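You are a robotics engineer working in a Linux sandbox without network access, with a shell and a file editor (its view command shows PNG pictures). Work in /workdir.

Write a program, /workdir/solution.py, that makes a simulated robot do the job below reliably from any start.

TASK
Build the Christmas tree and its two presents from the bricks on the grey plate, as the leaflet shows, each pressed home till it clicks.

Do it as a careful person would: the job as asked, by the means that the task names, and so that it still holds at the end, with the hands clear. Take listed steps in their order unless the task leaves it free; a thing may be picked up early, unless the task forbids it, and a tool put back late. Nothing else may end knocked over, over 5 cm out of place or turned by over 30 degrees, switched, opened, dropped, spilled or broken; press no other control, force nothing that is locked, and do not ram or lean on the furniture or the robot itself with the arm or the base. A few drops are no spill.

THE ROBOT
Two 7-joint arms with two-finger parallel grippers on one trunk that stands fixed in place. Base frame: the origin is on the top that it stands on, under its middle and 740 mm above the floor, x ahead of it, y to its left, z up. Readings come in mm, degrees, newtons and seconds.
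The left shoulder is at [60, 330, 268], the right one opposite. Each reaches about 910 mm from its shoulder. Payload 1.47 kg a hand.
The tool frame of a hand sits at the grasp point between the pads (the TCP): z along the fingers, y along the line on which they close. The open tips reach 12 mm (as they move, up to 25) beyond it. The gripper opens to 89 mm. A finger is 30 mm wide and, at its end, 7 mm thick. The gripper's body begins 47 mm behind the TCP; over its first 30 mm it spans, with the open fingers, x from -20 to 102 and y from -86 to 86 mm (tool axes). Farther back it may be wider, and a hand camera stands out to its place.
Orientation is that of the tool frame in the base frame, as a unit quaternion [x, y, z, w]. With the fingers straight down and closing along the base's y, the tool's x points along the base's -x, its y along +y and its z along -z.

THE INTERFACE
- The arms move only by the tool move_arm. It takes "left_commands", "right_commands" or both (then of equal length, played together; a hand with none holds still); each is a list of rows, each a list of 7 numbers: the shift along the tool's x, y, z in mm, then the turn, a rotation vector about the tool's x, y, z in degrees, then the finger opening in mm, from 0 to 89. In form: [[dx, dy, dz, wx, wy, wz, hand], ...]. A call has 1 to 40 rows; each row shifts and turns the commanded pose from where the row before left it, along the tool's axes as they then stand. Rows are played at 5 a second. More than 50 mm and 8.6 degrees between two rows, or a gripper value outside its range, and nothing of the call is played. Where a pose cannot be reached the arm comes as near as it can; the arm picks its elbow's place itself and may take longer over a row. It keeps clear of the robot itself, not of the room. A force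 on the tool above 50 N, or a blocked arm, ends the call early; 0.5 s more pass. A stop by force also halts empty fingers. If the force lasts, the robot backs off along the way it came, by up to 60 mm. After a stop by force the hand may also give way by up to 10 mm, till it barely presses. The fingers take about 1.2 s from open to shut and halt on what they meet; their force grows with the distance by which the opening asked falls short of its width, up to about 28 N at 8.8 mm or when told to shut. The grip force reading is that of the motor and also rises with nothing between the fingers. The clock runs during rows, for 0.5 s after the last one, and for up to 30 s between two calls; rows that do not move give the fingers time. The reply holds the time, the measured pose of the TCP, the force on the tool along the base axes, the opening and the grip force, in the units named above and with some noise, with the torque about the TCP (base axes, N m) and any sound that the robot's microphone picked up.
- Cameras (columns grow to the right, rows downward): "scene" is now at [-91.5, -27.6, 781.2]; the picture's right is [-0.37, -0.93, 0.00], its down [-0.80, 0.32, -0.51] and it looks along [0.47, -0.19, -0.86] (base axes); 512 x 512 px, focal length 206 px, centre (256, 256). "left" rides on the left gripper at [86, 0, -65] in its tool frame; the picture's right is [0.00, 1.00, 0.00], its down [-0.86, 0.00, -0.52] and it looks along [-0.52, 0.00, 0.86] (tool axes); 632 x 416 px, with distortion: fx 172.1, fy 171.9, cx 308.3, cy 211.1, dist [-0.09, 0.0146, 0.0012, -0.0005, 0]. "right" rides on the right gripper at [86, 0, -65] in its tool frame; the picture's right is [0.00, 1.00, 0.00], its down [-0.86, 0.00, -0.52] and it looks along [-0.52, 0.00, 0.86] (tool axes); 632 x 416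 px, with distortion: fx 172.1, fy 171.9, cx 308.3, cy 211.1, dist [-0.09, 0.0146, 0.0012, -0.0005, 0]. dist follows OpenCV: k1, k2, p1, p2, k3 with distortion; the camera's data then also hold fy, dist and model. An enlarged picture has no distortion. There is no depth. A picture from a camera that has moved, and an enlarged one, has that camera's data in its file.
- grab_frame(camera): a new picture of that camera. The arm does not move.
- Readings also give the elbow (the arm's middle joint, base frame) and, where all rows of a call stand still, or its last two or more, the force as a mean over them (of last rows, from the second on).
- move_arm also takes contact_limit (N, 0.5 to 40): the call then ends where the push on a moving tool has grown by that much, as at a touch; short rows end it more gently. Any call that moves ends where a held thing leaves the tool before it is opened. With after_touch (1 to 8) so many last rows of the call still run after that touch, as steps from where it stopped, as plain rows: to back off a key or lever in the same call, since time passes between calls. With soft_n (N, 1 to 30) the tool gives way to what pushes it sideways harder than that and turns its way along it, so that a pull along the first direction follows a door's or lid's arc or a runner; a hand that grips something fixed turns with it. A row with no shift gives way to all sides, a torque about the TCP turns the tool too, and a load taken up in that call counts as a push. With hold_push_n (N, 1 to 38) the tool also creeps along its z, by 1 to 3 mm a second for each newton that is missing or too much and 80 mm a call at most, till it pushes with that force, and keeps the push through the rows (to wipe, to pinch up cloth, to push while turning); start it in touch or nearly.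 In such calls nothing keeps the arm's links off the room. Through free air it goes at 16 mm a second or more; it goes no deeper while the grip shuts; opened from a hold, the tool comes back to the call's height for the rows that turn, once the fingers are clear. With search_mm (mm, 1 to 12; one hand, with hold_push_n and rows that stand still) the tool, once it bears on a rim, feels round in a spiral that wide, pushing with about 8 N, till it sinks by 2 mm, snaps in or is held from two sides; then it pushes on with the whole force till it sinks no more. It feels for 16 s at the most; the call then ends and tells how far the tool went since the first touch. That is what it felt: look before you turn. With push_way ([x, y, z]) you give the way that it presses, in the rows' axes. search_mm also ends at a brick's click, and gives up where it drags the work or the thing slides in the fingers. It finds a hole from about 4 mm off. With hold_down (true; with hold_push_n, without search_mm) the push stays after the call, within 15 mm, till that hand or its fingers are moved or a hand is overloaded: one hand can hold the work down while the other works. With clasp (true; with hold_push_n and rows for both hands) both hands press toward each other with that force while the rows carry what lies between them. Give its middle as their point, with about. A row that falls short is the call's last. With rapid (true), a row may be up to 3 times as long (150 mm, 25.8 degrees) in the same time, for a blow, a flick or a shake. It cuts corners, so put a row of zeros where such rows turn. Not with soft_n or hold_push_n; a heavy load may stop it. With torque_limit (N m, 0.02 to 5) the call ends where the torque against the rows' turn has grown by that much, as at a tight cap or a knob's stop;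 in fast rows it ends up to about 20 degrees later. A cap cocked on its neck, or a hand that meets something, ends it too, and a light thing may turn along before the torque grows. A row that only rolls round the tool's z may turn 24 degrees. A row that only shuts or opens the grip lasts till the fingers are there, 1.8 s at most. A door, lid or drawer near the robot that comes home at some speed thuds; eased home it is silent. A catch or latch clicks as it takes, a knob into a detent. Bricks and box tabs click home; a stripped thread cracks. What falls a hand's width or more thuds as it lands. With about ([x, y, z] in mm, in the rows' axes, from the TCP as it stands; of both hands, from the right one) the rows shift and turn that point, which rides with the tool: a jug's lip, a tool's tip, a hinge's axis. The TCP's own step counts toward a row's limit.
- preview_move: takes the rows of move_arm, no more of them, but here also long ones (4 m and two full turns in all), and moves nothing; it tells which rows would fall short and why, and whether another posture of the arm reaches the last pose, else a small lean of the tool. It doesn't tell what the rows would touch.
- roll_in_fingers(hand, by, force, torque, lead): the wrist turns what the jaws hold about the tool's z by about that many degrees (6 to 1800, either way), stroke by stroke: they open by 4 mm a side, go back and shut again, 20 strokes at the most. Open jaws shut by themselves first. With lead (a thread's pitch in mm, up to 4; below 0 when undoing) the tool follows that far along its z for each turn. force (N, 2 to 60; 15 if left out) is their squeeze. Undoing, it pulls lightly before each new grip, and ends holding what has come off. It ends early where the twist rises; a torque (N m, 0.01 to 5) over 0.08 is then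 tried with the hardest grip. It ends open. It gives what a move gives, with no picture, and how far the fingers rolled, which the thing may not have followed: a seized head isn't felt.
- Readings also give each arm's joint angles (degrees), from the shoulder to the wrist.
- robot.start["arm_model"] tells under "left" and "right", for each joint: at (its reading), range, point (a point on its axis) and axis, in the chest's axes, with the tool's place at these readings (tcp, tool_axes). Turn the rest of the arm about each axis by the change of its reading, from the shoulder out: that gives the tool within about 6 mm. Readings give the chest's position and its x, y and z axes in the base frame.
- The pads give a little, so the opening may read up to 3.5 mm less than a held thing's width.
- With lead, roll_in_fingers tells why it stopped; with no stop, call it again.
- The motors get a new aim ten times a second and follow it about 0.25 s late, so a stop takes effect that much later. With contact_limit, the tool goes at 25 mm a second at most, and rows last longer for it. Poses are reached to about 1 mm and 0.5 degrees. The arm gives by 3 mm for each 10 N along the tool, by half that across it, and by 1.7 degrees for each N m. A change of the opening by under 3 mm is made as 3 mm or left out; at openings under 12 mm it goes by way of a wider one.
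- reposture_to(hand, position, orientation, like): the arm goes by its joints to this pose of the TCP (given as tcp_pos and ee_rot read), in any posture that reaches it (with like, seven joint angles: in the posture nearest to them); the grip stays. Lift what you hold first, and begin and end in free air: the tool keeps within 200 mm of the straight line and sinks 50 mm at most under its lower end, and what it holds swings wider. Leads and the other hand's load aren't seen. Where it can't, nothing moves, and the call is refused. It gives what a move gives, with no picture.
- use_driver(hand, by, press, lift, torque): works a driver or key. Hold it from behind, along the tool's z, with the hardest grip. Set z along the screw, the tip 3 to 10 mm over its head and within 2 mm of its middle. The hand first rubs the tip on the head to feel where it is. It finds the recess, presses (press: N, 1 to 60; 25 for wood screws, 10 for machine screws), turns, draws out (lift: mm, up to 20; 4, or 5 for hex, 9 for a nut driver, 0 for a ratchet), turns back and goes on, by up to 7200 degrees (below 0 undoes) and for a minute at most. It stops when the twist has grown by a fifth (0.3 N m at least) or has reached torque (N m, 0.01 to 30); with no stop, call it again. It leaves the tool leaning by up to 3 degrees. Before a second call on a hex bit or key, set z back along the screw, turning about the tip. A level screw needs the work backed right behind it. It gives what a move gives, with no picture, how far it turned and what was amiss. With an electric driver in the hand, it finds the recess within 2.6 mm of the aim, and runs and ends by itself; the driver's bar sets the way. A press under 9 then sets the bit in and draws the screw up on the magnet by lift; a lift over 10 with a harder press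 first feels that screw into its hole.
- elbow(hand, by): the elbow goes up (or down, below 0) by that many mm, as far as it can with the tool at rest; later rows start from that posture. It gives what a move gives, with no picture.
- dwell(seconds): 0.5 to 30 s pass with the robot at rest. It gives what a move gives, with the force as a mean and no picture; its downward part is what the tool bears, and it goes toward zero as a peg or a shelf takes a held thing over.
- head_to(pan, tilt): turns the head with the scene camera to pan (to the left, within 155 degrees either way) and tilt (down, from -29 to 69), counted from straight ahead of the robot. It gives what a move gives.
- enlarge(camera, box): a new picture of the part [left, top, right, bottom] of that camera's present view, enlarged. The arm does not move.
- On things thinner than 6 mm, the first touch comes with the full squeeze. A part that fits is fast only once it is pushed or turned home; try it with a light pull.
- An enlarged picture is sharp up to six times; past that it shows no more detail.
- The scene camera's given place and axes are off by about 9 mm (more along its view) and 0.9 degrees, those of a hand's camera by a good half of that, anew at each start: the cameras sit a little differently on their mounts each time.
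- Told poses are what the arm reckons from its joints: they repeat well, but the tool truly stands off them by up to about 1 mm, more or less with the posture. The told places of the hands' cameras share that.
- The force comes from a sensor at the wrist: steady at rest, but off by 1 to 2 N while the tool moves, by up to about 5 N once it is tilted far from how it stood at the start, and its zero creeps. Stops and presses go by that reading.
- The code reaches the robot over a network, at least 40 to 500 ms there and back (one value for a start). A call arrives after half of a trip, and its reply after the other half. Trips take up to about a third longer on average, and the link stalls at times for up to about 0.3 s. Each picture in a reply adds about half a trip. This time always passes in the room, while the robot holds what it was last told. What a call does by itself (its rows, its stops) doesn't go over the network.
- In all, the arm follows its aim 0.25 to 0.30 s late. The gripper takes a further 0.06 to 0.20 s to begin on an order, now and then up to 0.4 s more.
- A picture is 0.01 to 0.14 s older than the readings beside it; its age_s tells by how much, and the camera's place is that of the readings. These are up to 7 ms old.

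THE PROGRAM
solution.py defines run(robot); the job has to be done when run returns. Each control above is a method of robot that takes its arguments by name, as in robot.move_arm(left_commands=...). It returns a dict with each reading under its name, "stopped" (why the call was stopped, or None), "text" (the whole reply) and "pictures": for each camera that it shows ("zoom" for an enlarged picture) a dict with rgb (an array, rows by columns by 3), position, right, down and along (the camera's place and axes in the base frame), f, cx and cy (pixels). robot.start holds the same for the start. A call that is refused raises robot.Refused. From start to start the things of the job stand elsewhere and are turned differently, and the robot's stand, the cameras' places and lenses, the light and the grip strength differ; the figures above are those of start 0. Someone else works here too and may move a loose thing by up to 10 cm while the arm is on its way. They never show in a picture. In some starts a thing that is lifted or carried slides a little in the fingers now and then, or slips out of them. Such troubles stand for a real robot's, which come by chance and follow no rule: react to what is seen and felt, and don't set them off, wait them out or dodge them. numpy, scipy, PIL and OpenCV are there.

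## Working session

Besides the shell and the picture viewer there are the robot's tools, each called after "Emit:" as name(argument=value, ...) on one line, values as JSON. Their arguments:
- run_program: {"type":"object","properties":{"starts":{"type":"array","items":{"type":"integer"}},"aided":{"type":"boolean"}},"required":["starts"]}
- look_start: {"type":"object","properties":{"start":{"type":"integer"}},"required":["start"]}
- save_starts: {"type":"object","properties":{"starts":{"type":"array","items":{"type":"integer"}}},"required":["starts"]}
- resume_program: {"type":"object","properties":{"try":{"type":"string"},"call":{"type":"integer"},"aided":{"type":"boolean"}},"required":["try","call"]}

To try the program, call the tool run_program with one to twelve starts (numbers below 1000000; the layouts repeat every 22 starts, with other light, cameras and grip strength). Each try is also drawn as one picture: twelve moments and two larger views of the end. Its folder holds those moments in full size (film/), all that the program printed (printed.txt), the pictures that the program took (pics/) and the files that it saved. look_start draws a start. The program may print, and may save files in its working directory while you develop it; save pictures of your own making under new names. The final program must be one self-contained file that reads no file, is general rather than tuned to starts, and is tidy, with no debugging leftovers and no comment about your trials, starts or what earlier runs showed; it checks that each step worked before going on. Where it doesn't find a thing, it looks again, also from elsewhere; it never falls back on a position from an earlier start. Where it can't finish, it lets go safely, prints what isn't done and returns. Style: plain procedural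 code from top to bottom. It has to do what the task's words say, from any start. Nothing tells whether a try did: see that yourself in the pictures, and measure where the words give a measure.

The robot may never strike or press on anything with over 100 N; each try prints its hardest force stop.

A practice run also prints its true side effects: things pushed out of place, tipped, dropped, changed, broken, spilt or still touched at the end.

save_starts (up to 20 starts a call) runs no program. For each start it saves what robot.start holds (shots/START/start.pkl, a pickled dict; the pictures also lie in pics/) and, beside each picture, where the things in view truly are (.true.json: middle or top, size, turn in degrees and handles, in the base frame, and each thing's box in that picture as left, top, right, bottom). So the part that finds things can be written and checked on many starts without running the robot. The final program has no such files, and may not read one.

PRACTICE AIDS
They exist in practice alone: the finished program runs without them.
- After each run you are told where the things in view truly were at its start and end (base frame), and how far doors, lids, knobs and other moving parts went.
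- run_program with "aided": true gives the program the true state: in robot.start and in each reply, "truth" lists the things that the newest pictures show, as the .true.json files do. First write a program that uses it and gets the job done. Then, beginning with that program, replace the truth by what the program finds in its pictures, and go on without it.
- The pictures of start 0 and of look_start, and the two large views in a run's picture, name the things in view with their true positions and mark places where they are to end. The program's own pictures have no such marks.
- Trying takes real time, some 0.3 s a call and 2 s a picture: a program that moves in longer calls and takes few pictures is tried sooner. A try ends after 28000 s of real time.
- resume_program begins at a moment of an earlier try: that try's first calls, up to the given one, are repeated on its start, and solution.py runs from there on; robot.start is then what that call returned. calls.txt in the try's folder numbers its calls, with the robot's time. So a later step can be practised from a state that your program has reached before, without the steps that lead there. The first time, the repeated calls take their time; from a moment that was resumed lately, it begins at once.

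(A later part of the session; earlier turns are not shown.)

```bash
cd /workdir && ls -la . src runs && cat build.py truthw.py collect.py && cat src/00_head.py src/10_geom.py
```

```text
.:
total 96
drwxr-xr-x  9 agent agent  4096 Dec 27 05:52 .
drwxr-xr-x 22 root  root   4096 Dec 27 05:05 ..
drwxr-xr-x  2 agent agent  4096 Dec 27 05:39 __pycache__
-rw-r--r--  1 agent agent   294 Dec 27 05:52 build.py
-rw-r--r--  1 agent agent  2631 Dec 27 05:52 collect.py
-rw-r--r--  1 agent agent 16758 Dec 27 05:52 core.py
-rw-r--r--  1 agent agent  3439 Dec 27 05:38 dev.py
-rw-r--r--  1 agent agent  1853 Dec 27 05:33 kin.py
drwxr-xr-x  2 agent agent  4096 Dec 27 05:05 pics
drwxr-xr-x  9 agent agent  4096 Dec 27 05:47 runs
drwxr-xr-x 24 agent agent  4096 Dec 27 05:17 shots
-rw-r--r--  1 agent agent 20260 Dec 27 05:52 solution.py
drwxr-xr-x  2 agent agent  4096 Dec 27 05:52 src
drwxr-xr-x  3 agent agent  4096 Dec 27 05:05 start0
drwxr-xr-x  2 agent agent  4096 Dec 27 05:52 tmp
-rw-r--r--  1 agent agent   869 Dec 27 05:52 truthw.py

runs:
total 36
drwxr-xr-x 9 agent agent 4096 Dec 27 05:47 .
drwxr-xr-x 9 agent agent 4096 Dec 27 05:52 ..
drwxr-xr-x 4 agent agent 4096 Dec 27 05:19 003_start7
drwxr-xr-x 4 agent agent 4096 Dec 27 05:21 004_start7
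drwxr-xr-x 4 agent agent 4096 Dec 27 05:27 005_start7
drwxr-xr-x 4 agent agent 4096 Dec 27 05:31 006_start7
drwxr-xr-x 4 agent agent 4096 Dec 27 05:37 007_start0
drwxr-xr-x 3 agent agent 4096 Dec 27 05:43 008_start0
drwxr-xr-x 4 agent agent 4096 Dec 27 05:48 009_start0

src:
total 36
drwxr-xr-x 2 agent agent 4096 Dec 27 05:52 .
drwxr-xr-x 9 agent agent 4096 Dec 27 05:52 ..
-rw-r--r-- 1 agent agent 1681 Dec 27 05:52 00_head.py
-rw-r--r-- 1 agent agent 4572 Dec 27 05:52 10_geom.py
-rw-r--r-- 1 agent agent 8221 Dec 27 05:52 20_arm.py
-rw-r--r-- 1 agent agent 2286 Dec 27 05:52 30_move.py
import sys,glob,os
def build(parts,out):
    txt=''.join(open(p).read() for p in parts)
    open(out,'w').write(txt.rstrip()+'\n')
if __name__=='__main__':
    os.chdir('/workdir')
    core=sorted(glob.glob('src/[0-9]*.py'))
    build(core,'core.py')
    build(core+sys.argv[1:],'solution.py')


# ---- development only: world from the truth
import pickle
np.set_printoptions(precision=2, suppress=True, linewidth=170)
NAMES={'two-by-four':'2x4','two-by-six':'2x6','sloped':'slope','round':'round','two-by-two':'2x2'}
def kind_of(name):
    return next(v for k,v in NAMES.items() if k in name)
def world_from_truth(things):
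    world.loose=[]
    for t in things:
        T=shift(t['centre'][0],t['centre'][1],t['foot_top_z'][0])@turn(z=t['yaw'])
        if 'leaflet' in t['name']: world.leaflet=T
        elif 'board' in t['name']: world.board=T
        elif 'plate' in t['name']: world.plate=T
        else: world.loose.append(SimpleNamespace(colour=t['name'].split()[0],kind=kind_of(t['name']),pose=shift(*t['centre'])@turn(z=t['yaw'])@shift(z=-11.7),tilt=t['tilt']))
    if (inverse(world.leaflet)@world.board)[1,3]>0: world.leaflet=world.leaflet@turn(z=180)
def pixel(cam,X):
    P=world.robot.start['pictures'][cam]
    T=tool_pose(cam)@shift(86.5,0,-64)@turn(-24.35,-24.35,87.58)
    uv,_=cv2.projectPoints(apply(inverse(T),X).reshape(-1,3),np.zeros(3),np.zeros(3),np.array([[P['f'],0,P['cx']],[0,P['fy'],P['cy']],[0,0,1]]),P['dist'])
    return uv.reshape(-1,2)
def run(robot):
    world.robot=robot; world.state=robot.start; world.built=[]; world.held={h:None for h in HANDS}; world.gap={h:89 for h in HANDS}
    truth=robot.start['truth']; world_from_truth(truth); log=[]
    def keep(tag,r,hand=None):
        log.append(dict(tag=tag,pic=list(r['pictures'].values())[0],hand=hand,state={k:v for k,v in world.state.items() if k not in('pictures','arm_model')},truth=r.get('truth')))
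    def zoom(hand,X,tag,minw=106):
        uv=pixel(hand,X); lo,hi=uv.min(0),uv.max(0); c=(lo+hi)/2; w=max(minw,hi[0]-lo[0],(hi[1]-lo[1])*632/416); h=w*416/632
        b=[max(0,c[0]-w/2),max(0,c[1]-h/2),min(632,c[0]+w/2),min(416,c[1]+h/2)]
        try: keep(tag,robot.enlarge(camera=hand,box=[int(v) for v in b]),hand)
        except robot.Refused as e: print(tag,b,e)
    rows={h:[[0,0,-(430-tool_pose(h)[2,3])/6,0,0,0,89]]*6 for h in HANDS}
    world.state=robot.move_arm(left_commands=rows['left'],right_commands=rows['right'])
    keep('scene_up',robot.grab_frame(camera='scene'))
    keep('scene_up_zoom',robot.enlarge(camera='scene',box=[96,110,416,430]))
    for h in HANDS:
        try: travel(h,np.array([10,-25,0,95,0,110,0.]))
        except Trouble as e: print(h,e)
    keep('scene_park',robot.enlarge(camera='scene',box=[96,110,416,430]))
    hand=min(HANDS,key=lambda h:np.linalg.norm(SHOULDERS[h][:2]-world.plate[:2,3]))
    side=-np.sign((inverse(world.board)@world.leaflet)[1,3])
    G=world.board@shift(0,side*50,300)@turn(z=90*side)@FINGERS_DOWN
    q,ok=postures(hand,G); print(q,ok); travel(hand,q[0])
    keep('wide',robot.grab_frame(camera=hand),hand)
    for x0,x1 in ((-470,20),(-20,470)): zoom(hand,apply(world.board,box(x0,x1,-230,230,10,10)),'half')
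    zoom(hand,apply(world.plate,box(-100,100,-80,80,0,0)),'plate_far')
    for b in world.loose: zoom(hand,b.pose[None,:3,3],'brick')
    for yaw,pitch in ((0,0),(70,15),(-70,15)):
        a=np.degrees(np.arctan2(*(world.plate[1::-1,3]-SHOULDERS[hand][1::-1])))
        G=shift(*world.plate[:3,3])@turn(z=a+yaw)@FINGERS_DOWN@turn(y=pitch)@shift(0,0,-130)
        q,ok=postures(hand,G)
        try:
            travel(hand,q[0]); zoom(hand,apply(world.plate,box(-72,72,-56,56,5,5)),'plate')
        except Trouble as e: print(e)
    pickle.dump(dict(truth=truth,log=log,start=robot.start['pictures']),open('data.pkl','wb'))
"""Build the brick Christmas tree and its two presents on the grey plate.

Lengths are in mm and angles in degrees. A pose is a 4 x 4 matrix. A brick's frame sits in the middle
of its underside, with z toward the studs and x along its length (down the slope of a sloped brick).
"""
import itertools
from types import SimpleNamespace

import cv2
import numpy as np
from scipy.optimize import least_squares
from scipy.spatial import ConvexHull
from scipy.spatial.transform import Rotation

# ---------------------------------------------------------------- the job

PITCH, HEIGHT, STUD, PLATE_HEIGHT = 16.0, 19.2, 4.2, 6.4
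BOARD = (660.0, 285.0, 10.0)

# Studs along x and y, and the turn after which the part looks the same again.
KINDS = {"plate": (8, 6, 180), "2x6": (6, 2, 180), "2x4": (4, 2, 180),
         "2x2": (2, 2, 90), "round": (2, 2, 90), "slope": (2, 2, 360)}

# The leaflet's steps in their order: colour, kind, x, y on the plate, layer, turn.
STEPS = [("red", "2x4", 0, 16, 0, 0),
         ("green", "2x6", 0, 16, 1, 0),
         ("orange", "2x2", 0, 16, 2, 0),
         ("green", "slope", 32, 16, 2, 0),
         ("green", "slope", -32, 16, 2, 180),
         ("green", "2x4", 0, 16, 3, 0),
         ("green", "slope", 16, 16, 4, 0),
         ("green", "slope", -16, 16, 4, 180),
         ("green", "2x2", 0, 16, 5, 0),
         ("yellow", "round", 0, 16, 6, 0),
         ("red", "2x2", 48, -32, 0, 0),
         ("blue", "2x2", -48, -32, 0, 0)]

HANDS = ("left", "right")

# What the program knows: the last readings, the cameras' corrections and where things are.
world = SimpleNamespace()


class Trouble(Exception):
    """A step did not work out as planned."""


# ---------------------------------------------------------------- poses and shapes

def shift(x=0.0, y=0.0, z=0.0):
    T = np.eye(4)
    T[:3, 3] = x, y, z
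    return T


def turn(x=0.0, y=0.0, z=0.0):
    """The pose that turns about this rotation vector."""
    T = np.eye(4)
    T[:3, :3] = Rotation.from_rotvec([x, y, z], degrees=True).as_matrix()
    return T


def inverse(T):
    return np.linalg.inv(T)


def apply(T, points):
    return np.asarray(points, float) @ T[:3, :3].T + T[:3, 3]


def twist(T):
    """A pose as six numbers: its shift and its rotation vector."""
    return np.r_[T[:3, 3], Rotation.from_matrix(T[:3, :3]).as_rotvec(degrees=True)]


def untwist(v):
    return shift(*v[:3]) @ turn(*v[3:])


def heading(T):
    return np.degrees(np.arctan2(T[1, 0] - T[0, 1], T[0, 0] + T[1, 1]))


def tilt(T):
    return np.degrees(np.arccos(np.clip(T[2, 2], -1, 1)))


def apart(A, B):
    """The level distance between two poses."""
    return np.linalg.norm(A[:2, 3] - B[:2, 3])


FINGERS_DOWN = turn(x=180)


def box(x0, x1, y0, y1, z0, z1):
    return np.array(list(itertools.product((x0, x1), (y0, y1), (z0, z1))), float)


def circle(radius, z, count):
    a = (np.arange(count) + 0.5) * 2 * np.pi / count
    return np.c_[radius * np.cos(a), radius * np.sin(a), np.full(count, z)]


def solid(corners, grow=0.0):
    """A convex body as a stack of one: ten planes, each negative on the inside."""
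    planes = np.unique(np.round(ConvexHull(corners).equations, 5) + 0.0, axis=0)
    return np.resize(planes - [0, 0, 0, grow], (1, 10, 4))


def column(x, y, radius, z0, z1):
    return solid(np.r_[circle(radius, z0, 8), circle(radius, z1, 8)] + [x, y, 0])


def moved(T, solids):
    return solids @ inverse(T)


def make_shape(kind):
    """A part's visible edges (points and directions), its corners, and its body and studs as solids."""
    nx, ny, _ = KINDS[kind]
    a, b = nx * PITCH / 2 - 0.1, ny * PITCH / 2 - 0.1
    top = PLATE_HEIGHT if kind == "plate" else HEIGHT
    studs = [np.array([(i - (nx - 1) / 2) * PITCH, (j - (ny - 1) / 2) * PITCH, 0])
             for i in range(1 if kind == "slope" else nx) for j in range(ny)]
    if kind == "round":
        corners = np.r_[circle(a, 0, 24), circle(a, top, 24)]
        body = column(0, 0, a, 0, top)
        loops, lines = [circle(a, 0, 40), circle(a, top, 40)], []
    else:
        profile = [(-a, 0), (a, 0), (a, top), (-a, top)]
        if kind == "slope":
            profile[2:3] = [(a, SLOPE_LIP), (0, top)]
        near, far = (np.array([(x, y, z) for x, z in profile]) for y in (-b, b))
        corners = np.r_[near, far]
        body = solid(corners)
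        loops = []
        lines = [*zip(near, far), *zip(near, np.roll(near, 1, 0)), *zip(far, np.roll(far, 1, 0))]
    for stud in studs:
        loops += [circle(HOLE_RADIUS, top + STUD, 12) + stud, circle(STUD_RADIUS, top + STUD_RIM, 10) + stud]
    points = list(loops)
    ways = [np.roll(loop, -1, 0) - np.roll(loop, 1, 0) for loop in loops]
    for p, q in lines:
        count = max(2, round(np.linalg.norm(q - p) / 2))
        points.append(p + (q - p) * np.linspace(0, 1, count + 2)[1:-1, None])
        ways.append(np.tile(q - p, (count, 1)))
    ways = np.concatenate(ways)
    tips = np.concatenate([circle(STUD_RADIUS, top + STUD, 6) + stud for stud in studs])
    outline = np.r_[corners, tips]
    solids = np.concatenate([body] + [column(s[0], s[1], STUD_RADIUS, top - 2, top + STUD_RIM) for s in studs])
    return SimpleNamespace(points=np.concatenate(points), ways=ways / np.linalg.norm(ways, axis=1)[:, None],
                           corners=outline[ConvexHull(outline).vertices], solids=solids,
                           block=solid(box(-a, a, -b, b, 0, top + STUD)), half=np.array([a, b]))


HOLE_RADIUS, STUD_RADIUS, STUD_RIM, SLOPE_LIP = 3.0, 4.7, 3.7, 5.0
SHAPES = {kind: make_shape(kind) for kind in KINDS}

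# The leaflet: a leaning card and the stand behind it. Its y points away from the reader.
CARD = np.array([(x, y, z) for x in (-210, 210) for y, z in ((-96, 0), (-90, 0), (48, 265), (54, 262))], float)
STAND = np.array([(x, y, z) for x in (-150, 150) for y, z in ((-90, 0), (96, 0), (20, 210))], float)


def seat(step):
    """Where a step's brick belongs, in the plate's frame."""
    _, _, x, y, layer, angle = step
    return shift(x, y, PLATE_HEIGHT + layer * HEIGHT) @ turn(z=angle)


def build_parts():
    """The plate and what is built on it, as kinds and poses in the plate's frame."""
    return [("plate", np.eye(4))] + [(step[1], seat(step)) for step in world.built]
```

```bash
cd /workdir && cat src/20_arm.py src/30_move.py tmp/t1.py tmp/mont.py
```

```text
# ---------------------------------------------------------------- the arms' kinematics and room

SHOULDERS = {"left": np.array([60.0, 330, 268]), "right": np.array([60.0, -330, 268])}
MIRROR = {"left": -1, "right": 1}
LINKS = np.array([(0, 0, 0), (0, 0, 293), (52.5, 0, 0), (-77.5, 0, 342.5), (0, 0, 0), (-76, 0, 97), (0, 0, 149.8)])
LOWEST = np.array([-120, -90, -100, 12, -170, -88, -168.0])
HIGHEST = np.array([120, 100, 100, 173, 170, 140, 168.0])

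# Spheres that cover the right arm: the link, the middle in that link's frame, the radius.
ARM_SPHERES = np.array([(1, 0, 80, 0, 56), (1, 0, 85, 60, 54), (1, 0, 70, 120, 58), (1, 0, 10, 165, 58),
                        (2, 15, 0, -58, 60), (3, 0, 0, 0, 62), (3, 0, -70, 0, 60), (3, -35, -75, 55, 56),
                        (3, -70, -45, 110, 58), (3, -77, 0, 160, 52), (4, 0, 0, -130, 48), (4, 0, -35, -80, 48),
                        (4, 0, -60, -40, 48), (4, 0, -55, 0, 52), (5, 0, 5, 0, 52), (5, -60, 0, 10, 56),
                        (5, -76, 0, 65, 46)], float)


def forward(hand, joints):
    """For each row of joint angles: the tool's pose, and the joints' places and axes and the links' axes."""
    q = np.radians(np.atleast_2d(joints))
    R = np.tile(np.eye(3), (len(q), 1, 1))
    p = np.tile(SHOULDERS[hand], (len(q), 1))
    places, axes, frames = [], [], []
    for i, link in enumerate(LINKS):
        axis = np.array([0, 1, 0]) if i % 2 else np.array([0, 0, MIRROR[hand]])
        places.append(p)
        axes.append(R @ axis)
        R = R @ Rotation.from_rotvec(q[:, i, None] * axis).as_matrix()
        frames.append(R)
        p = p + R @ link
    T = np.tile(np.eye(4), (len(q), 1, 1))
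    T[:, :3, :3], T[:, :3, 3] = R * [-1, -1, 1], p
    return T, np.stack(places, 1), np.stack(axes, 1), np.stack(frames, 1)


def solve_joints(hand, goals, joints, rounds=30):
    """Joint angles near the given ones for each goal pose, and whether they reach it."""
    q = np.array(np.atleast_2d(joints), float)
    ease = np.array([1, 1, 0.3, 1, 1, 1, 1])
    for _ in range(rounds):
        T, places, axes, _ = forward(hand, q)
        miss = np.c_[(goals[..., :3, 3] - T[:, :3, 3]) / 300,
                     Rotation.from_matrix(goals[..., :3, :3] @ T[:, :3, :3].transpose(0, 2, 1)).as_rotvec()]
        size = np.linalg.norm(miss, axis=1)
        if size.max() < 1e-4:
            break
        miss /= np.maximum(1, size / 0.4)[:, None]
        free = ease * np.where((q <= LOWEST) | (q >= HIGHEST), 0.1, 1)
        J = np.concatenate([np.cross(axes, T[:, None, :3, 3] - places) / 300, axes], 2) * free[..., None]
        step = J @ np.linalg.solve(J.transpose(0, 2, 1) @ J + 5e-4 * np.eye(6), miss[..., None])
        q = np.clip(q + np.degrees(free * step[..., 0]), LOWEST, HIGHEST)
    return q, size < 2e-3


def postures(hand, goals):
    """An elbow-up posture for each goal pose, and whether it reaches it."""
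    goals = np.asarray(goals).reshape(-1, 4, 4)
    wrist = goals[:, :3, 3] - 247 * goals[:, :3, 2] - SHOULDERS[hand]
    q = np.tile([0, 10, 0, 115, 0, 55, 0.0], (len(goals), 1))
    q[:, 0] = MIRROR[hand] * np.degrees(np.arctan2(wrist[:, 1], wrist[:, 0]))
    roll = inverse(forward(hand, q)[0]) @ goals
    q[:, 6] = MIRROR[hand] * np.degrees(np.arctan2(roll[:, 1, 0] - roll[:, 0, 1], roll[:, 0, 0] + roll[:, 1, 1]))
    return solve_joints(hand, goals, np.clip(q, LOWEST, HIGHEST))


def tip_reach(gap):
    """How far the finger tips stand beyond the tool point at this opening."""
    return np.sqrt(55 ** 2 - (gap / 2 - 9.5) ** 2) - 30


def hand_spheres(gap):
    """Spheres (x, y, z, radius) that cover the fingers, the gripper's body and its camera."""
    y, z = gap / 2, tip_reach(gap)
    finger = [(x, y + dy, z - dz, 0) for x in (-16, -8, 0, 8, 16) for dy in (0, 7) for dz in (0, 14)]
    finger += [(x, y + 14, z - 10, 0) for x in (-7, 7)] + [(x, y + 4, z - 30, 4) for x in (-12, 12)]
    finger += [(0, y + 12, z - 46, 13), (0, y + 26, z - 60, 11), (0, y * 0.7 + 44, z - 72, 12),
               (0, 32, -70, 27), (0, 22, -105, 34), (0, 12, -148, 44)]
    body = [(0, 0, -70, 27), (94, 0, -80, 20), (65, 0, -105, 10), (-45, 0, -103, 24)]
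    return np.r_[finger, np.multiply(finger, [1, -1, 1, 1]), body]


def arm_spheres(hand, joints):
    _, places, _, frames = forward(hand, joints)
    link = ARM_SPHERES[:, 0].astype(int)
    middles = ARM_SPHERES[:, 1:4] * [1, MIRROR[hand], 1]
    return places[:, link] + np.einsum("nsij,sj->nsi", frames[:, link], middles), ARM_SPHERES[:, 4]


def depth_outside(points, solids):
    """How far each point lies outside the nearest solid."""
    planes = solids.reshape(-1, 4)
    outside = points @ planes[:, :3].T + planes[:, 3]
    return outside.reshape(*points.shape[:-1], *solids.shape[:2]).max(-1).min(-1)


def obstacles(without=None):
    """Everything that a hand has to keep clear of, as solids."""
    solids = [solid(box(-2000, 2000, -2000, 2000, -500, 0)), column(-45, 0, 105, 0, 900)]
    solids += [column(x, y, 78, 0, 335) for x, y, _ in SHOULDERS.values()]
    solids += [moved(world.leaflet, solid(part, 10)) for part in (CARD, STAND)]
    solids.append(moved(world.board, solid(box(-0.5, 0.5, -0.5, 0.5, 0, 1) * BOARD)))
    solids += [moved(world.plate @ T, SHAPES[kind].block) for kind, T in build_parts()]
    solids += [moved(b.pose, SHAPES[b.kind].block) for b in world.loose if b is not without]
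    return np.concatenate(solids)


def hand_room(tools, spheres, solids):
    """The free room around the hand at each of these poses of the tool."""
    tools = np.asarray(tools).reshape(-1, 4, 4)
    middles = spheres[:, :3] @ tools[:, :3, :3].transpose(0, 2, 1) + tools[:, None, :3, 3]
    return (depth_outside(middles, solids) - spheres[:, 3]).min(1)


def arm_room(hand, joints):
    """The free room between the arm's links and the leaflet, the table's things and the other arm."""
    middles, radii = arm_spheres(hand, joints)
    solids = [solid(box(-2000, 2000, -2000, 2000, -500, 40)), column(-45, 0, 105, 0, 900)]
    solids += [moved(world.leaflet, solid(part)) for part in (CARD, STAND)]
    solids += [moved(world.plate @ T, SHAPES[kind].block) for kind, T in build_parts()]
    room = depth_outside(middles, np.concatenate(solids)) - radii
    room[:, :2] += 25  # the shoulder only turns on the spot and needs less margin
    other = HANDS[hand == "left"]
    theirs, their_radii = arm_spheres(other, joint_angles(other))
    theirs = np.r_[theirs[0], apply(tool_pose(other), [(0, 0, -110), (30, 0, -40)])]
    between = np.linalg.norm(middles[:, :, None] - theirs, axis=3) - radii[:, None] - np.r_[their_radii, 70, 90]
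    return np.minimum(room.min(1), between.min((1, 2)) - 25)


def carried_spheres(hand):
    """The hand's spheres as it is now, with those of the brick that it holds."""
    spheres = hand_spheres(world.state[hand + "_finger_gap"])
    held = world.held[hand]
    if held:
        a, b = SHAPES[held.kind].half
        points = [(x, y, 0) for x in np.linspace(-a, a, 7) for y in (-b, 0, b)]
        spheres = np.r_[spheres, np.c_[apply(held.grip, points), np.zeros(len(points))]]
    return spheres


def plan_path(hand, goal):
    """Postures to pass through on the way to this one, with the arm raised as far as needed."""
    start = joint_angles(hand)
    spheres, solids = carried_spheres(hand), obstacles()
    best = None
    for up_start, up_goal in sorted(itertools.product((0, 5, 10, 18, 30, 45), repeat=2), key=sum):
        stops = [start]
        for q, up in ((start, up_start), (goal, up_goal)):
            if up:
                stops.append(np.clip(q - np.multiply(up, [0, 0.6, 0, 0.6, 0, -0.6, 0]), LOWEST, HIGHEST))
        stops.append(goal)
        q = np.concatenate([np.linspace(a, b, int(abs(b - a).max() / 3) + 2) for a, b in zip(stops, stops[1:])])
        room = np.minimum(hand_room(forward(hand, q)[0], spheres, solids), arm_room(hand, q) - 10)
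        spare = room.min() - min(15, room[0] - 2, room[-1] - 2)
        if spare >= 0:
            return stops[1:]
        if room.min() > 2 and (best is None or room.min() > best[0]):
            best = room.min(), stops[1:]
    if best is None:
        raise Trouble("there is no clear way for the arm")
    return best[1]


# ---------------------------------------------------------------- moving

def tool_pose(hand):
    T = shift(*world.state[hand + "_tcp_pos"])
    T[:3, :3] = Rotation.from_quat(world.state[hand + "_ee_rot"]).as_matrix()
    return T


def joint_angles(hand):
    return np.array(world.state[hand + "_joint angles"], float)


def play(hand, rows, **options):
    """Play rows of shifts and turns at the hand's present opening."""
    rows = [[float(v) for v in row] + [float(world.gap[hand])] for row in rows]
    world.state = world.robot.move_arm(**{hand + "_commands": rows}, **options)
    return world.state["stopped"]


def rows_between(start, goal, step=25):
    """Rows that take the tool along a straight line."""
    way = twist(inverse(start) @ goal)
    count = int(max(np.linalg.norm(way[:3]) / step, np.linalg.norm(way[3:]) / 6)) + 1
    return [np.r_[turn(*(-way[3:] * i / count))[:3, :3] @ way[:3], way[3:]] / count for i in range(count)]


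def move_straight(hand, goal, step=25, **options):
    return play(hand, rows_between(tool_pose(hand), goal, step), **options)


def set_gap(hand, gap):
    world.gap[hand] = gap
    play(hand, [np.zeros(6)])


def swing(hand, goal):
    """Go to a posture by the joints, in legs so short that the tool stays near a straight line."""
    start = joint_angles(hand)
    way = forward(hand, np.linspace(start, goal, 9))[0]
    places = way[:, :3, 3]
    stray = np.linalg.norm(places - np.linspace(places[0], places[-1], 9), axis=1).max()
    if stray > 110 or places[:, 2].min() < min(places[0, 2], places[-1, 2]) - 25:
        swing(hand, (start + goal) / 2)
        swing(hand, goal)
        return
    try:
        world.state = world.robot.reposture_to(
            hand=hand, position=places[-1].tolist(), like=goal.tolist(),
            orientation=Rotation.from_matrix(way[-1, :3, :3]).as_quat().tolist())
    except world.robot.Refused as refusal:
        raise Trouble(f"the arm refused a move: {refusal}")
    if world.state["stopped"] or np.linalg.norm(tool_pose(hand)[:3, 3] - places[-1]) > 8:
        raise Trouble(f"the arm did not arrive: {world.state['stopped']}")


def travel(hand, goal):
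    """Take the arm to a posture along a clear path."""
    for stop in plan_path(hand, goal):
        swing(hand, stop)


import sys,json,time; sys.path.insert(0,'/workdir')
from solution import *
def load(s):
    th={}
    for c in ['scene','left','right']:
        for t in json.load(open(f'/workdir/shots/{s}/pics/000_{c}.true.json'))['things']: th[(t['name'],tuple(t['centre']))]=t
    world.state=pickle.load(open(f'/workdir/shots/{s}/start.pkl','rb')); world_from_truth(th.values()); world.built=[]; world.held={h:None for h in HANDS}
if __name__=='__main__':
  for s in range(22):
    load(s)
    for h in HANDS:
        q=joint_angles(h); t=time.time()
        try: p=len(plan_path(h,np.array([10,-25,0,95,0,110,0.])))
        except Trouble as e: p=e
        print(s,h,q,forward(h,q)[0][0,:3,3]-tool_pose(h)[:3,3],arm_room(h,q),arm_room(h,[10,-25,0,95,0,110,0.]),hand_room(tool_pose(h),hand_spheres(89),obstacles()),p,round(time.time()-t,2))
  print(forward('left',[10,-25,0,95,0,110,0.])[0])
import sys,cv2,numpy as np
def mont(ims,out,cols=3,scale=1.0):
    h=max(i.shape[0] for i in ims);w=max(i.shape[1] for i in ims)
    rows=(len(ims)+cols-1)//cols
    W=np.zeros((rows*h,cols*w,3),np.uint8)
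    for k,i in enumerate(ims): W[k//cols*h:k//cols*h+i.shape[0],k%cols*w:k%cols*w+i.shape[1]]=i
    if scale!=1: W=cv2.resize(W,None,fx=scale,fy=scale,interpolation=cv2.INTER_AREA)
    cv2.imwrite(out,W)
if __name__=='__main__':
    ims=[]
    for f in sys.argv[3:]:
        i=cv2.imread(f); cv2.putText(i,f.split('/')[-1][:-4],(3,14),0,0.5,(255,255,0),1); ims.append(i)
    mont(ims,'/workdir/tmp/a.png',int(sys.argv[1]),float(sys.argv[2]))
```

Emit:
run_program(starts=[0,1,2,3], aided=true)

```text
start 0: the program ran to its end; ended at 38 s after 29 calls; force stops 0; side effects: none; picture: runs/010_start0/film.png
truly, at the start (base frame, mm): grey base plate middle [482.0, -206.0, 15.0], turned 0.0 degrees; red two-by-four brick middle [191.0, -154.0, 22.0], turned 75.0 degrees; green two-by-six brick middle [636.0, -318.0, 22.0], turned -4.0 degrees; orange two-by-two brick middle [333.0, -134.0, 22.0], turned 176.0 degrees; green two-by-two sloped brick middle [326.0, -202.0, 22.0], turned -54.0 degrees; green two-by-two sloped brick middle [265.0, -133.0, 22.0], turned -178.0 degrees; green two-by-four brick middle [699.0, -202.0, 22.0], turned -2.0 degrees; green two-by-two sloped brick middle [615.0, -198.0, 22.0], turned -3.0 degrees; green two-by-two sloped brick middle [613.0, -131.0, 22.0], turned -178.0 degrees; green two-by-two brick middle [102.0, -122.0, 12.0], turned -70.0 degrees; yellow round brick middle [216.0, -334.0, 22.0], turned -159.0 degrees; blue two-by-two brick middle [782.0, -297.0, 22.0], turned 117.0 degrees; red two-by-two brick middle [380.0, -260.0, 22.0], turned 101.0 degrees; brick tree leaflet middle [535.0, 104.0, 133.0], turned 11.0 degrees; brick board middle [480.0, -205.0, 5.0], turned 0.0 degrees
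truly, at the end (base frame, mm): grey base plate middle [482.0, -206.0, 15.0], turned 0.0 degrees; red two-by-four brick middle [191.0, -154.0, 22.0], turned 75.0 degrees; green two-by-six brick middle [636.0, -318.0, 22.0], turned -4.0 degrees; orange two-by-two brick middle [333.0, -134.0, 22.0], turned 176.0 degrees; green two-by-two sloped brick middle [326.0, -202.0, 22.0], turned -54.0 degrees; green two-by-two sloped brick middle [265.0, -133.0, 22.0], turned -178.0 degrees; green two-by-four brick middle [699.0, -202.0, 22.0], turned -2.0 degrees; green two-by-two sloped brick middle [615.0, -198.0, 22.0], turned -3.0 degrees; green two-by-two sloped brick middle [613.0, -131.0, 22.0], turned -178.0 degrees; green two-by-two brick middle [102.0, -122.0, 12.0], turned -70.0 degrees; yellow round brick middle [216.0, -334.0, 22.0], turned -159.0 degrees; red two-by-two brick middle [380.0, -260.0, 22.0], turned 101.0 degrees; brick board middle [480.0, -205.0, 5.0], turned 0.0 degrees; brick tree leaflet middle [535.0, 104.0, 133.0], turned 11.0 degrees
[[ 10.12 -10.16   0.   115.99   0.    74.17 100.12]] [ True]

start 1: the program ran to its end; ended at 31 s after 29 calls; force stops 0; side effects: none; picture: runs/010_start1/film.png
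truly, at the start (base frame, mm): grey base plate middle [483.0, -209.0, 15.0], turned 0.0 degrees; red two-by-four brick middle [214.0, -209.0, 22.0], turned 1.0 degrees; green two-by-six brick middle [691.0, -370.0, 18.0], turned -21.0 degrees; orange two-by-two brick middle [332.0, -92.0, 22.0], turned 146.0 degrees; green two-by-two sloped brick middle [316.0, -225.0, 22.0], turned -128.0 degrees; green two-by-two sloped brick middle [289.0, -154.0, 22.0], turned 59.0 degrees; green two-by-four brick middle [701.0, -202.0, 22.0], turned -2.0 degrees; green two-by-two sloped brick middle [617.0, -199.0, 22.0], turned -2.0 degrees; green two-by-two sloped brick middle [613.0, -132.0, 22.0], turned -177.0 degrees; green two-by-two brick middle [187.0, -303.0, 22.0], turned 160.0 degrees; yellow round brick middle [137.0, -237.0, 17.0], turned -127.0 degrees; blue two-by-two brick middle [781.0, -215.0, 22.0], turned 71.0 degrees; red two-by-two brick middle [267.0, -278.0, 22.0], turned -177.0 degrees; brick tree leaflet middle [447.0, 104.0, 133.0], turned 2.0 degrees; brick board middle [482.0, -208.0, 5.0], turned 1.0 degrees
truly, at the end (base frame, mm): grey base plate middle [483.0, -209.0, 15.0], turned 0.0 degrees; red two-by-four brick middle [214.0, -209.0, 22.0], turned 1.0 degrees; green two-by-six brick middle [691.0, -370.0, 18.0], turned -21.0 degrees; orange two-by-two brick middle [332.0, -92.0, 22.0], turned 146.0 degrees; green two-by-two sloped brick middle [316.0, -225.0, 22.0], turned -128.0 degrees; green two-by-two sloped brick middle [289.0, -154.0, 22.0], turned 59.0 degrees; green two-by-four brick middle [701.0, -202.0, 22.0], turned -2.0 degrees; green two-by-two sloped brick middle [617.0, -199.0, 22.0], turned -2.0 degrees; green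 two-by-two sloped brick middle [613.0, -132.0, 22.0], turned -177.0 degrees; green two-by-two brick middle [187.0, -303.0, 22.0], turned 160.0 degrees; yellow round brick middle [137.0, -237.0, 17.0], turned -127.0 degrees; blue two-by-two brick middle [781.0, -215.0, 22.0], turned 71.0 degrees; red two-by-two brick middle [267.0, -278.0, 22.0], turned -177.0 degrees; brick board middle [482.0, -208.0, 5.0], turned 1.0 degrees; brick tree leaflet middle [447.0, 104.0, 133.0], turned 2.0 degrees
[[  9.66  -9.72   0.   115.54   0.    74.17  98.66]] [ True]

start 2: the program ran to its end; ended at 40 s after 29 calls; force stops 0; side effects: none; picture: runs/010_start2/film.png
truly, at the start (base frame, mm): grey base plate middle [601.0, 309.0, 15.0], turned 24.0 degrees; red two-by-four brick middle [768.0, 218.0, 22.0], turned -5.0 degrees; green two-by-six brick middle [214.0, 168.0, 22.0], turned 113.0 degrees; orange two-by-two brick middle [667.0, 134.0, 22.0], turned -4.0 degrees; green two-by-two sloped brick middle [722.0, 270.0, 22.0], turned 174.0 degrees; green two-by-two sloped brick middle [735.0, 133.0, 22.0], turned 2.0 degrees; green two-by-four brick middle [379.0, 353.0, 21.0], turned 124.0 degrees; green two-by-two sloped brick middle [385.0, 198.0, 22.0], turned 177.0 degrees; green two-by-two sloped brick middle [387.0, 131.0, 22.0], turned 2.0 degrees; green two-by-two brick middle [881.0, 265.0, 12.0], turned -74.0 degrees; yellow round brick middle [882.0, 101.0, 12.0], turned -52.0 degrees; blue two-by-two brick middle [238.0, 373.0, 12.0], turned -148.0 degrees; red two-by-two brick middle [590.0, 194.0, 22.0], turned 81.0 degrees; brick tree leaflet middle [593.0, -122.0, 133.0], turned 173.0 degrees; brick board middle [520.0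, 205.0, 5.0], turned -180.0 degrees
truly, at the end (base frame, mm): grey base plate middle [601.0, 309.0, 15.0], turned 24.0 degrees; red two-by-four brick middle [768.0, 218.0, 22.0], turned -5.0 degrees; green two-by-six brick middle [214.0, 168.0, 22.0], turned 113.0 degrees; orange two-by-two brick middle [667.0, 134.0, 22.0], turned -4.0 degrees; green two-by-two sloped brick middle [722.0, 270.0, 22.0], turned 174.0 degrees; green two-by-two sloped brick middle [735.0, 133.0, 22.0], turned 2.0 degrees; green two-by-four brick middle [379.0, 353.0, 21.0], turned 124.0 degrees; green two-by-two sloped brick middle [385.0, 198.0, 22.0], turned 177.0 degrees; green two-by-two sloped brick middle [387.0, 131.0, 22.0], turned 2.0 degrees; green two-by-two brick middle [881.0, 265.0, 12.0], turned -74.0 degrees; yellow round brick middle [882.0, 101.0, 12.0], turned -52.0 degrees; blue two-by-two brick middle [238.0, 373.0, 12.0], turned -148.0 degrees; red two-by-two brick middle [590.0, 194.0, 22.0], turned 81.0 degrees; brick board middle [520.0, 205.0, 5.0], turned -180.0 degrees
[[  9.26  -2.57  -0.   107.98  -0.    74.6   99.26]] [ True]

start 3: the program ran to its end; ended at 29 s after 29 calls; force stops 0; side effects: none; picture: runs/010_start3/film.png
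truly, at the start (base frame, mm): grey base plate middle [511.0, 85.0, 15.0], turned 92.0 degrees; red two-by-four brick middle [463.0, -293.0, 12.0], turned -160.0 degrees; green two-by-six brick middle [570.0, 255.0, 22.0], turned 93.0 degrees; orange two-by-two brick middle [508.0, -160.0, 22.0], turned 25.0 degrees; green two-by-two sloped brick middle [522.0, -34.0, 22.0], turned 70.0 degrees; green two-by-two sloped brick middle [447.0, -135.0, 22.0], turned -85.0 degrees; green two-by-four brick middle [664.0, 236.0, 19.0], turned -163.0 degrees; green two-by-two sloped brick middle [498.0, 218.0, 22.0], turned 90.0 degrees; green two-by-two sloped brick middle [432.0, 213.0, 22.0], turned -86.0 degrees; green two-by-two brick middle [457.0, -227.0, 22.0], turned -163.0 degrees; yellow round brick middle [533.0, -296.0, 12.0], turned -55.0 degrees; blue two-by-two brick middle [523.0, 385.0, 22.0], turned 52.0 degrees; red two-by-two brick middle [594.0, -103.0, 22.0], turned 42.0 degrees; brick board middle [511.0, 83.0, 5.0], turned 92.0 degrees; brick tree leaflet middle [199.0, -5.0, 133.0], turned 80.0 degrees
truly, at the end (base frame, mm): grey base plate middle [511.0, 85.0, 15.0], turned 92.0 degrees; red two-by-four brick middle [463.0, -293.0, 12.0], turned -160.0 degrees; green two-by-six brick middle [570.0, 255.0, 22.0], turned 93.0 degrees; orange two-by-two brick middle [508.0, -160.0, 22.0], turned 25.0 degrees; green two-by-two sloped brick middle [522.0, -34.0, 22.0], turned 70.0 degrees; green two-by-two sloped brick middle [447.0, -135.0, 22.0], turned -85.0 degrees; green two-by-four brick middle [664.0, 236.0, 19.0], turned -163.0 degrees; green two-by-two sloped brick middle [498.0, 218.0, 22.0], turned 90.0 degrees; green two-by-two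 sloped brick middle [432.0, 213.0, 22.0], turned -86.0 degrees; green two-by-two brick middle [457.0, -227.0, 22.0], turned -163.0 degrees; yellow round brick middle [533.0, -296.0, 12.0], turned -55.0 degrees; blue two-by-two brick middle [523.0, 385.0, 22.0], turned 52.0 degrees; red two-by-two brick middle [594.0, -103.0, 22.0], turned 42.0 degrees; brick board middle [511.0, 83.0, 5.0], turned 92.0 degrees; brick tree leaflet middle [199.0, -5.0, 133.0], turned 80.0 degrees
[[26.08 15.91  0.   84.98  0.   79.11 28.08]] [ True]
```

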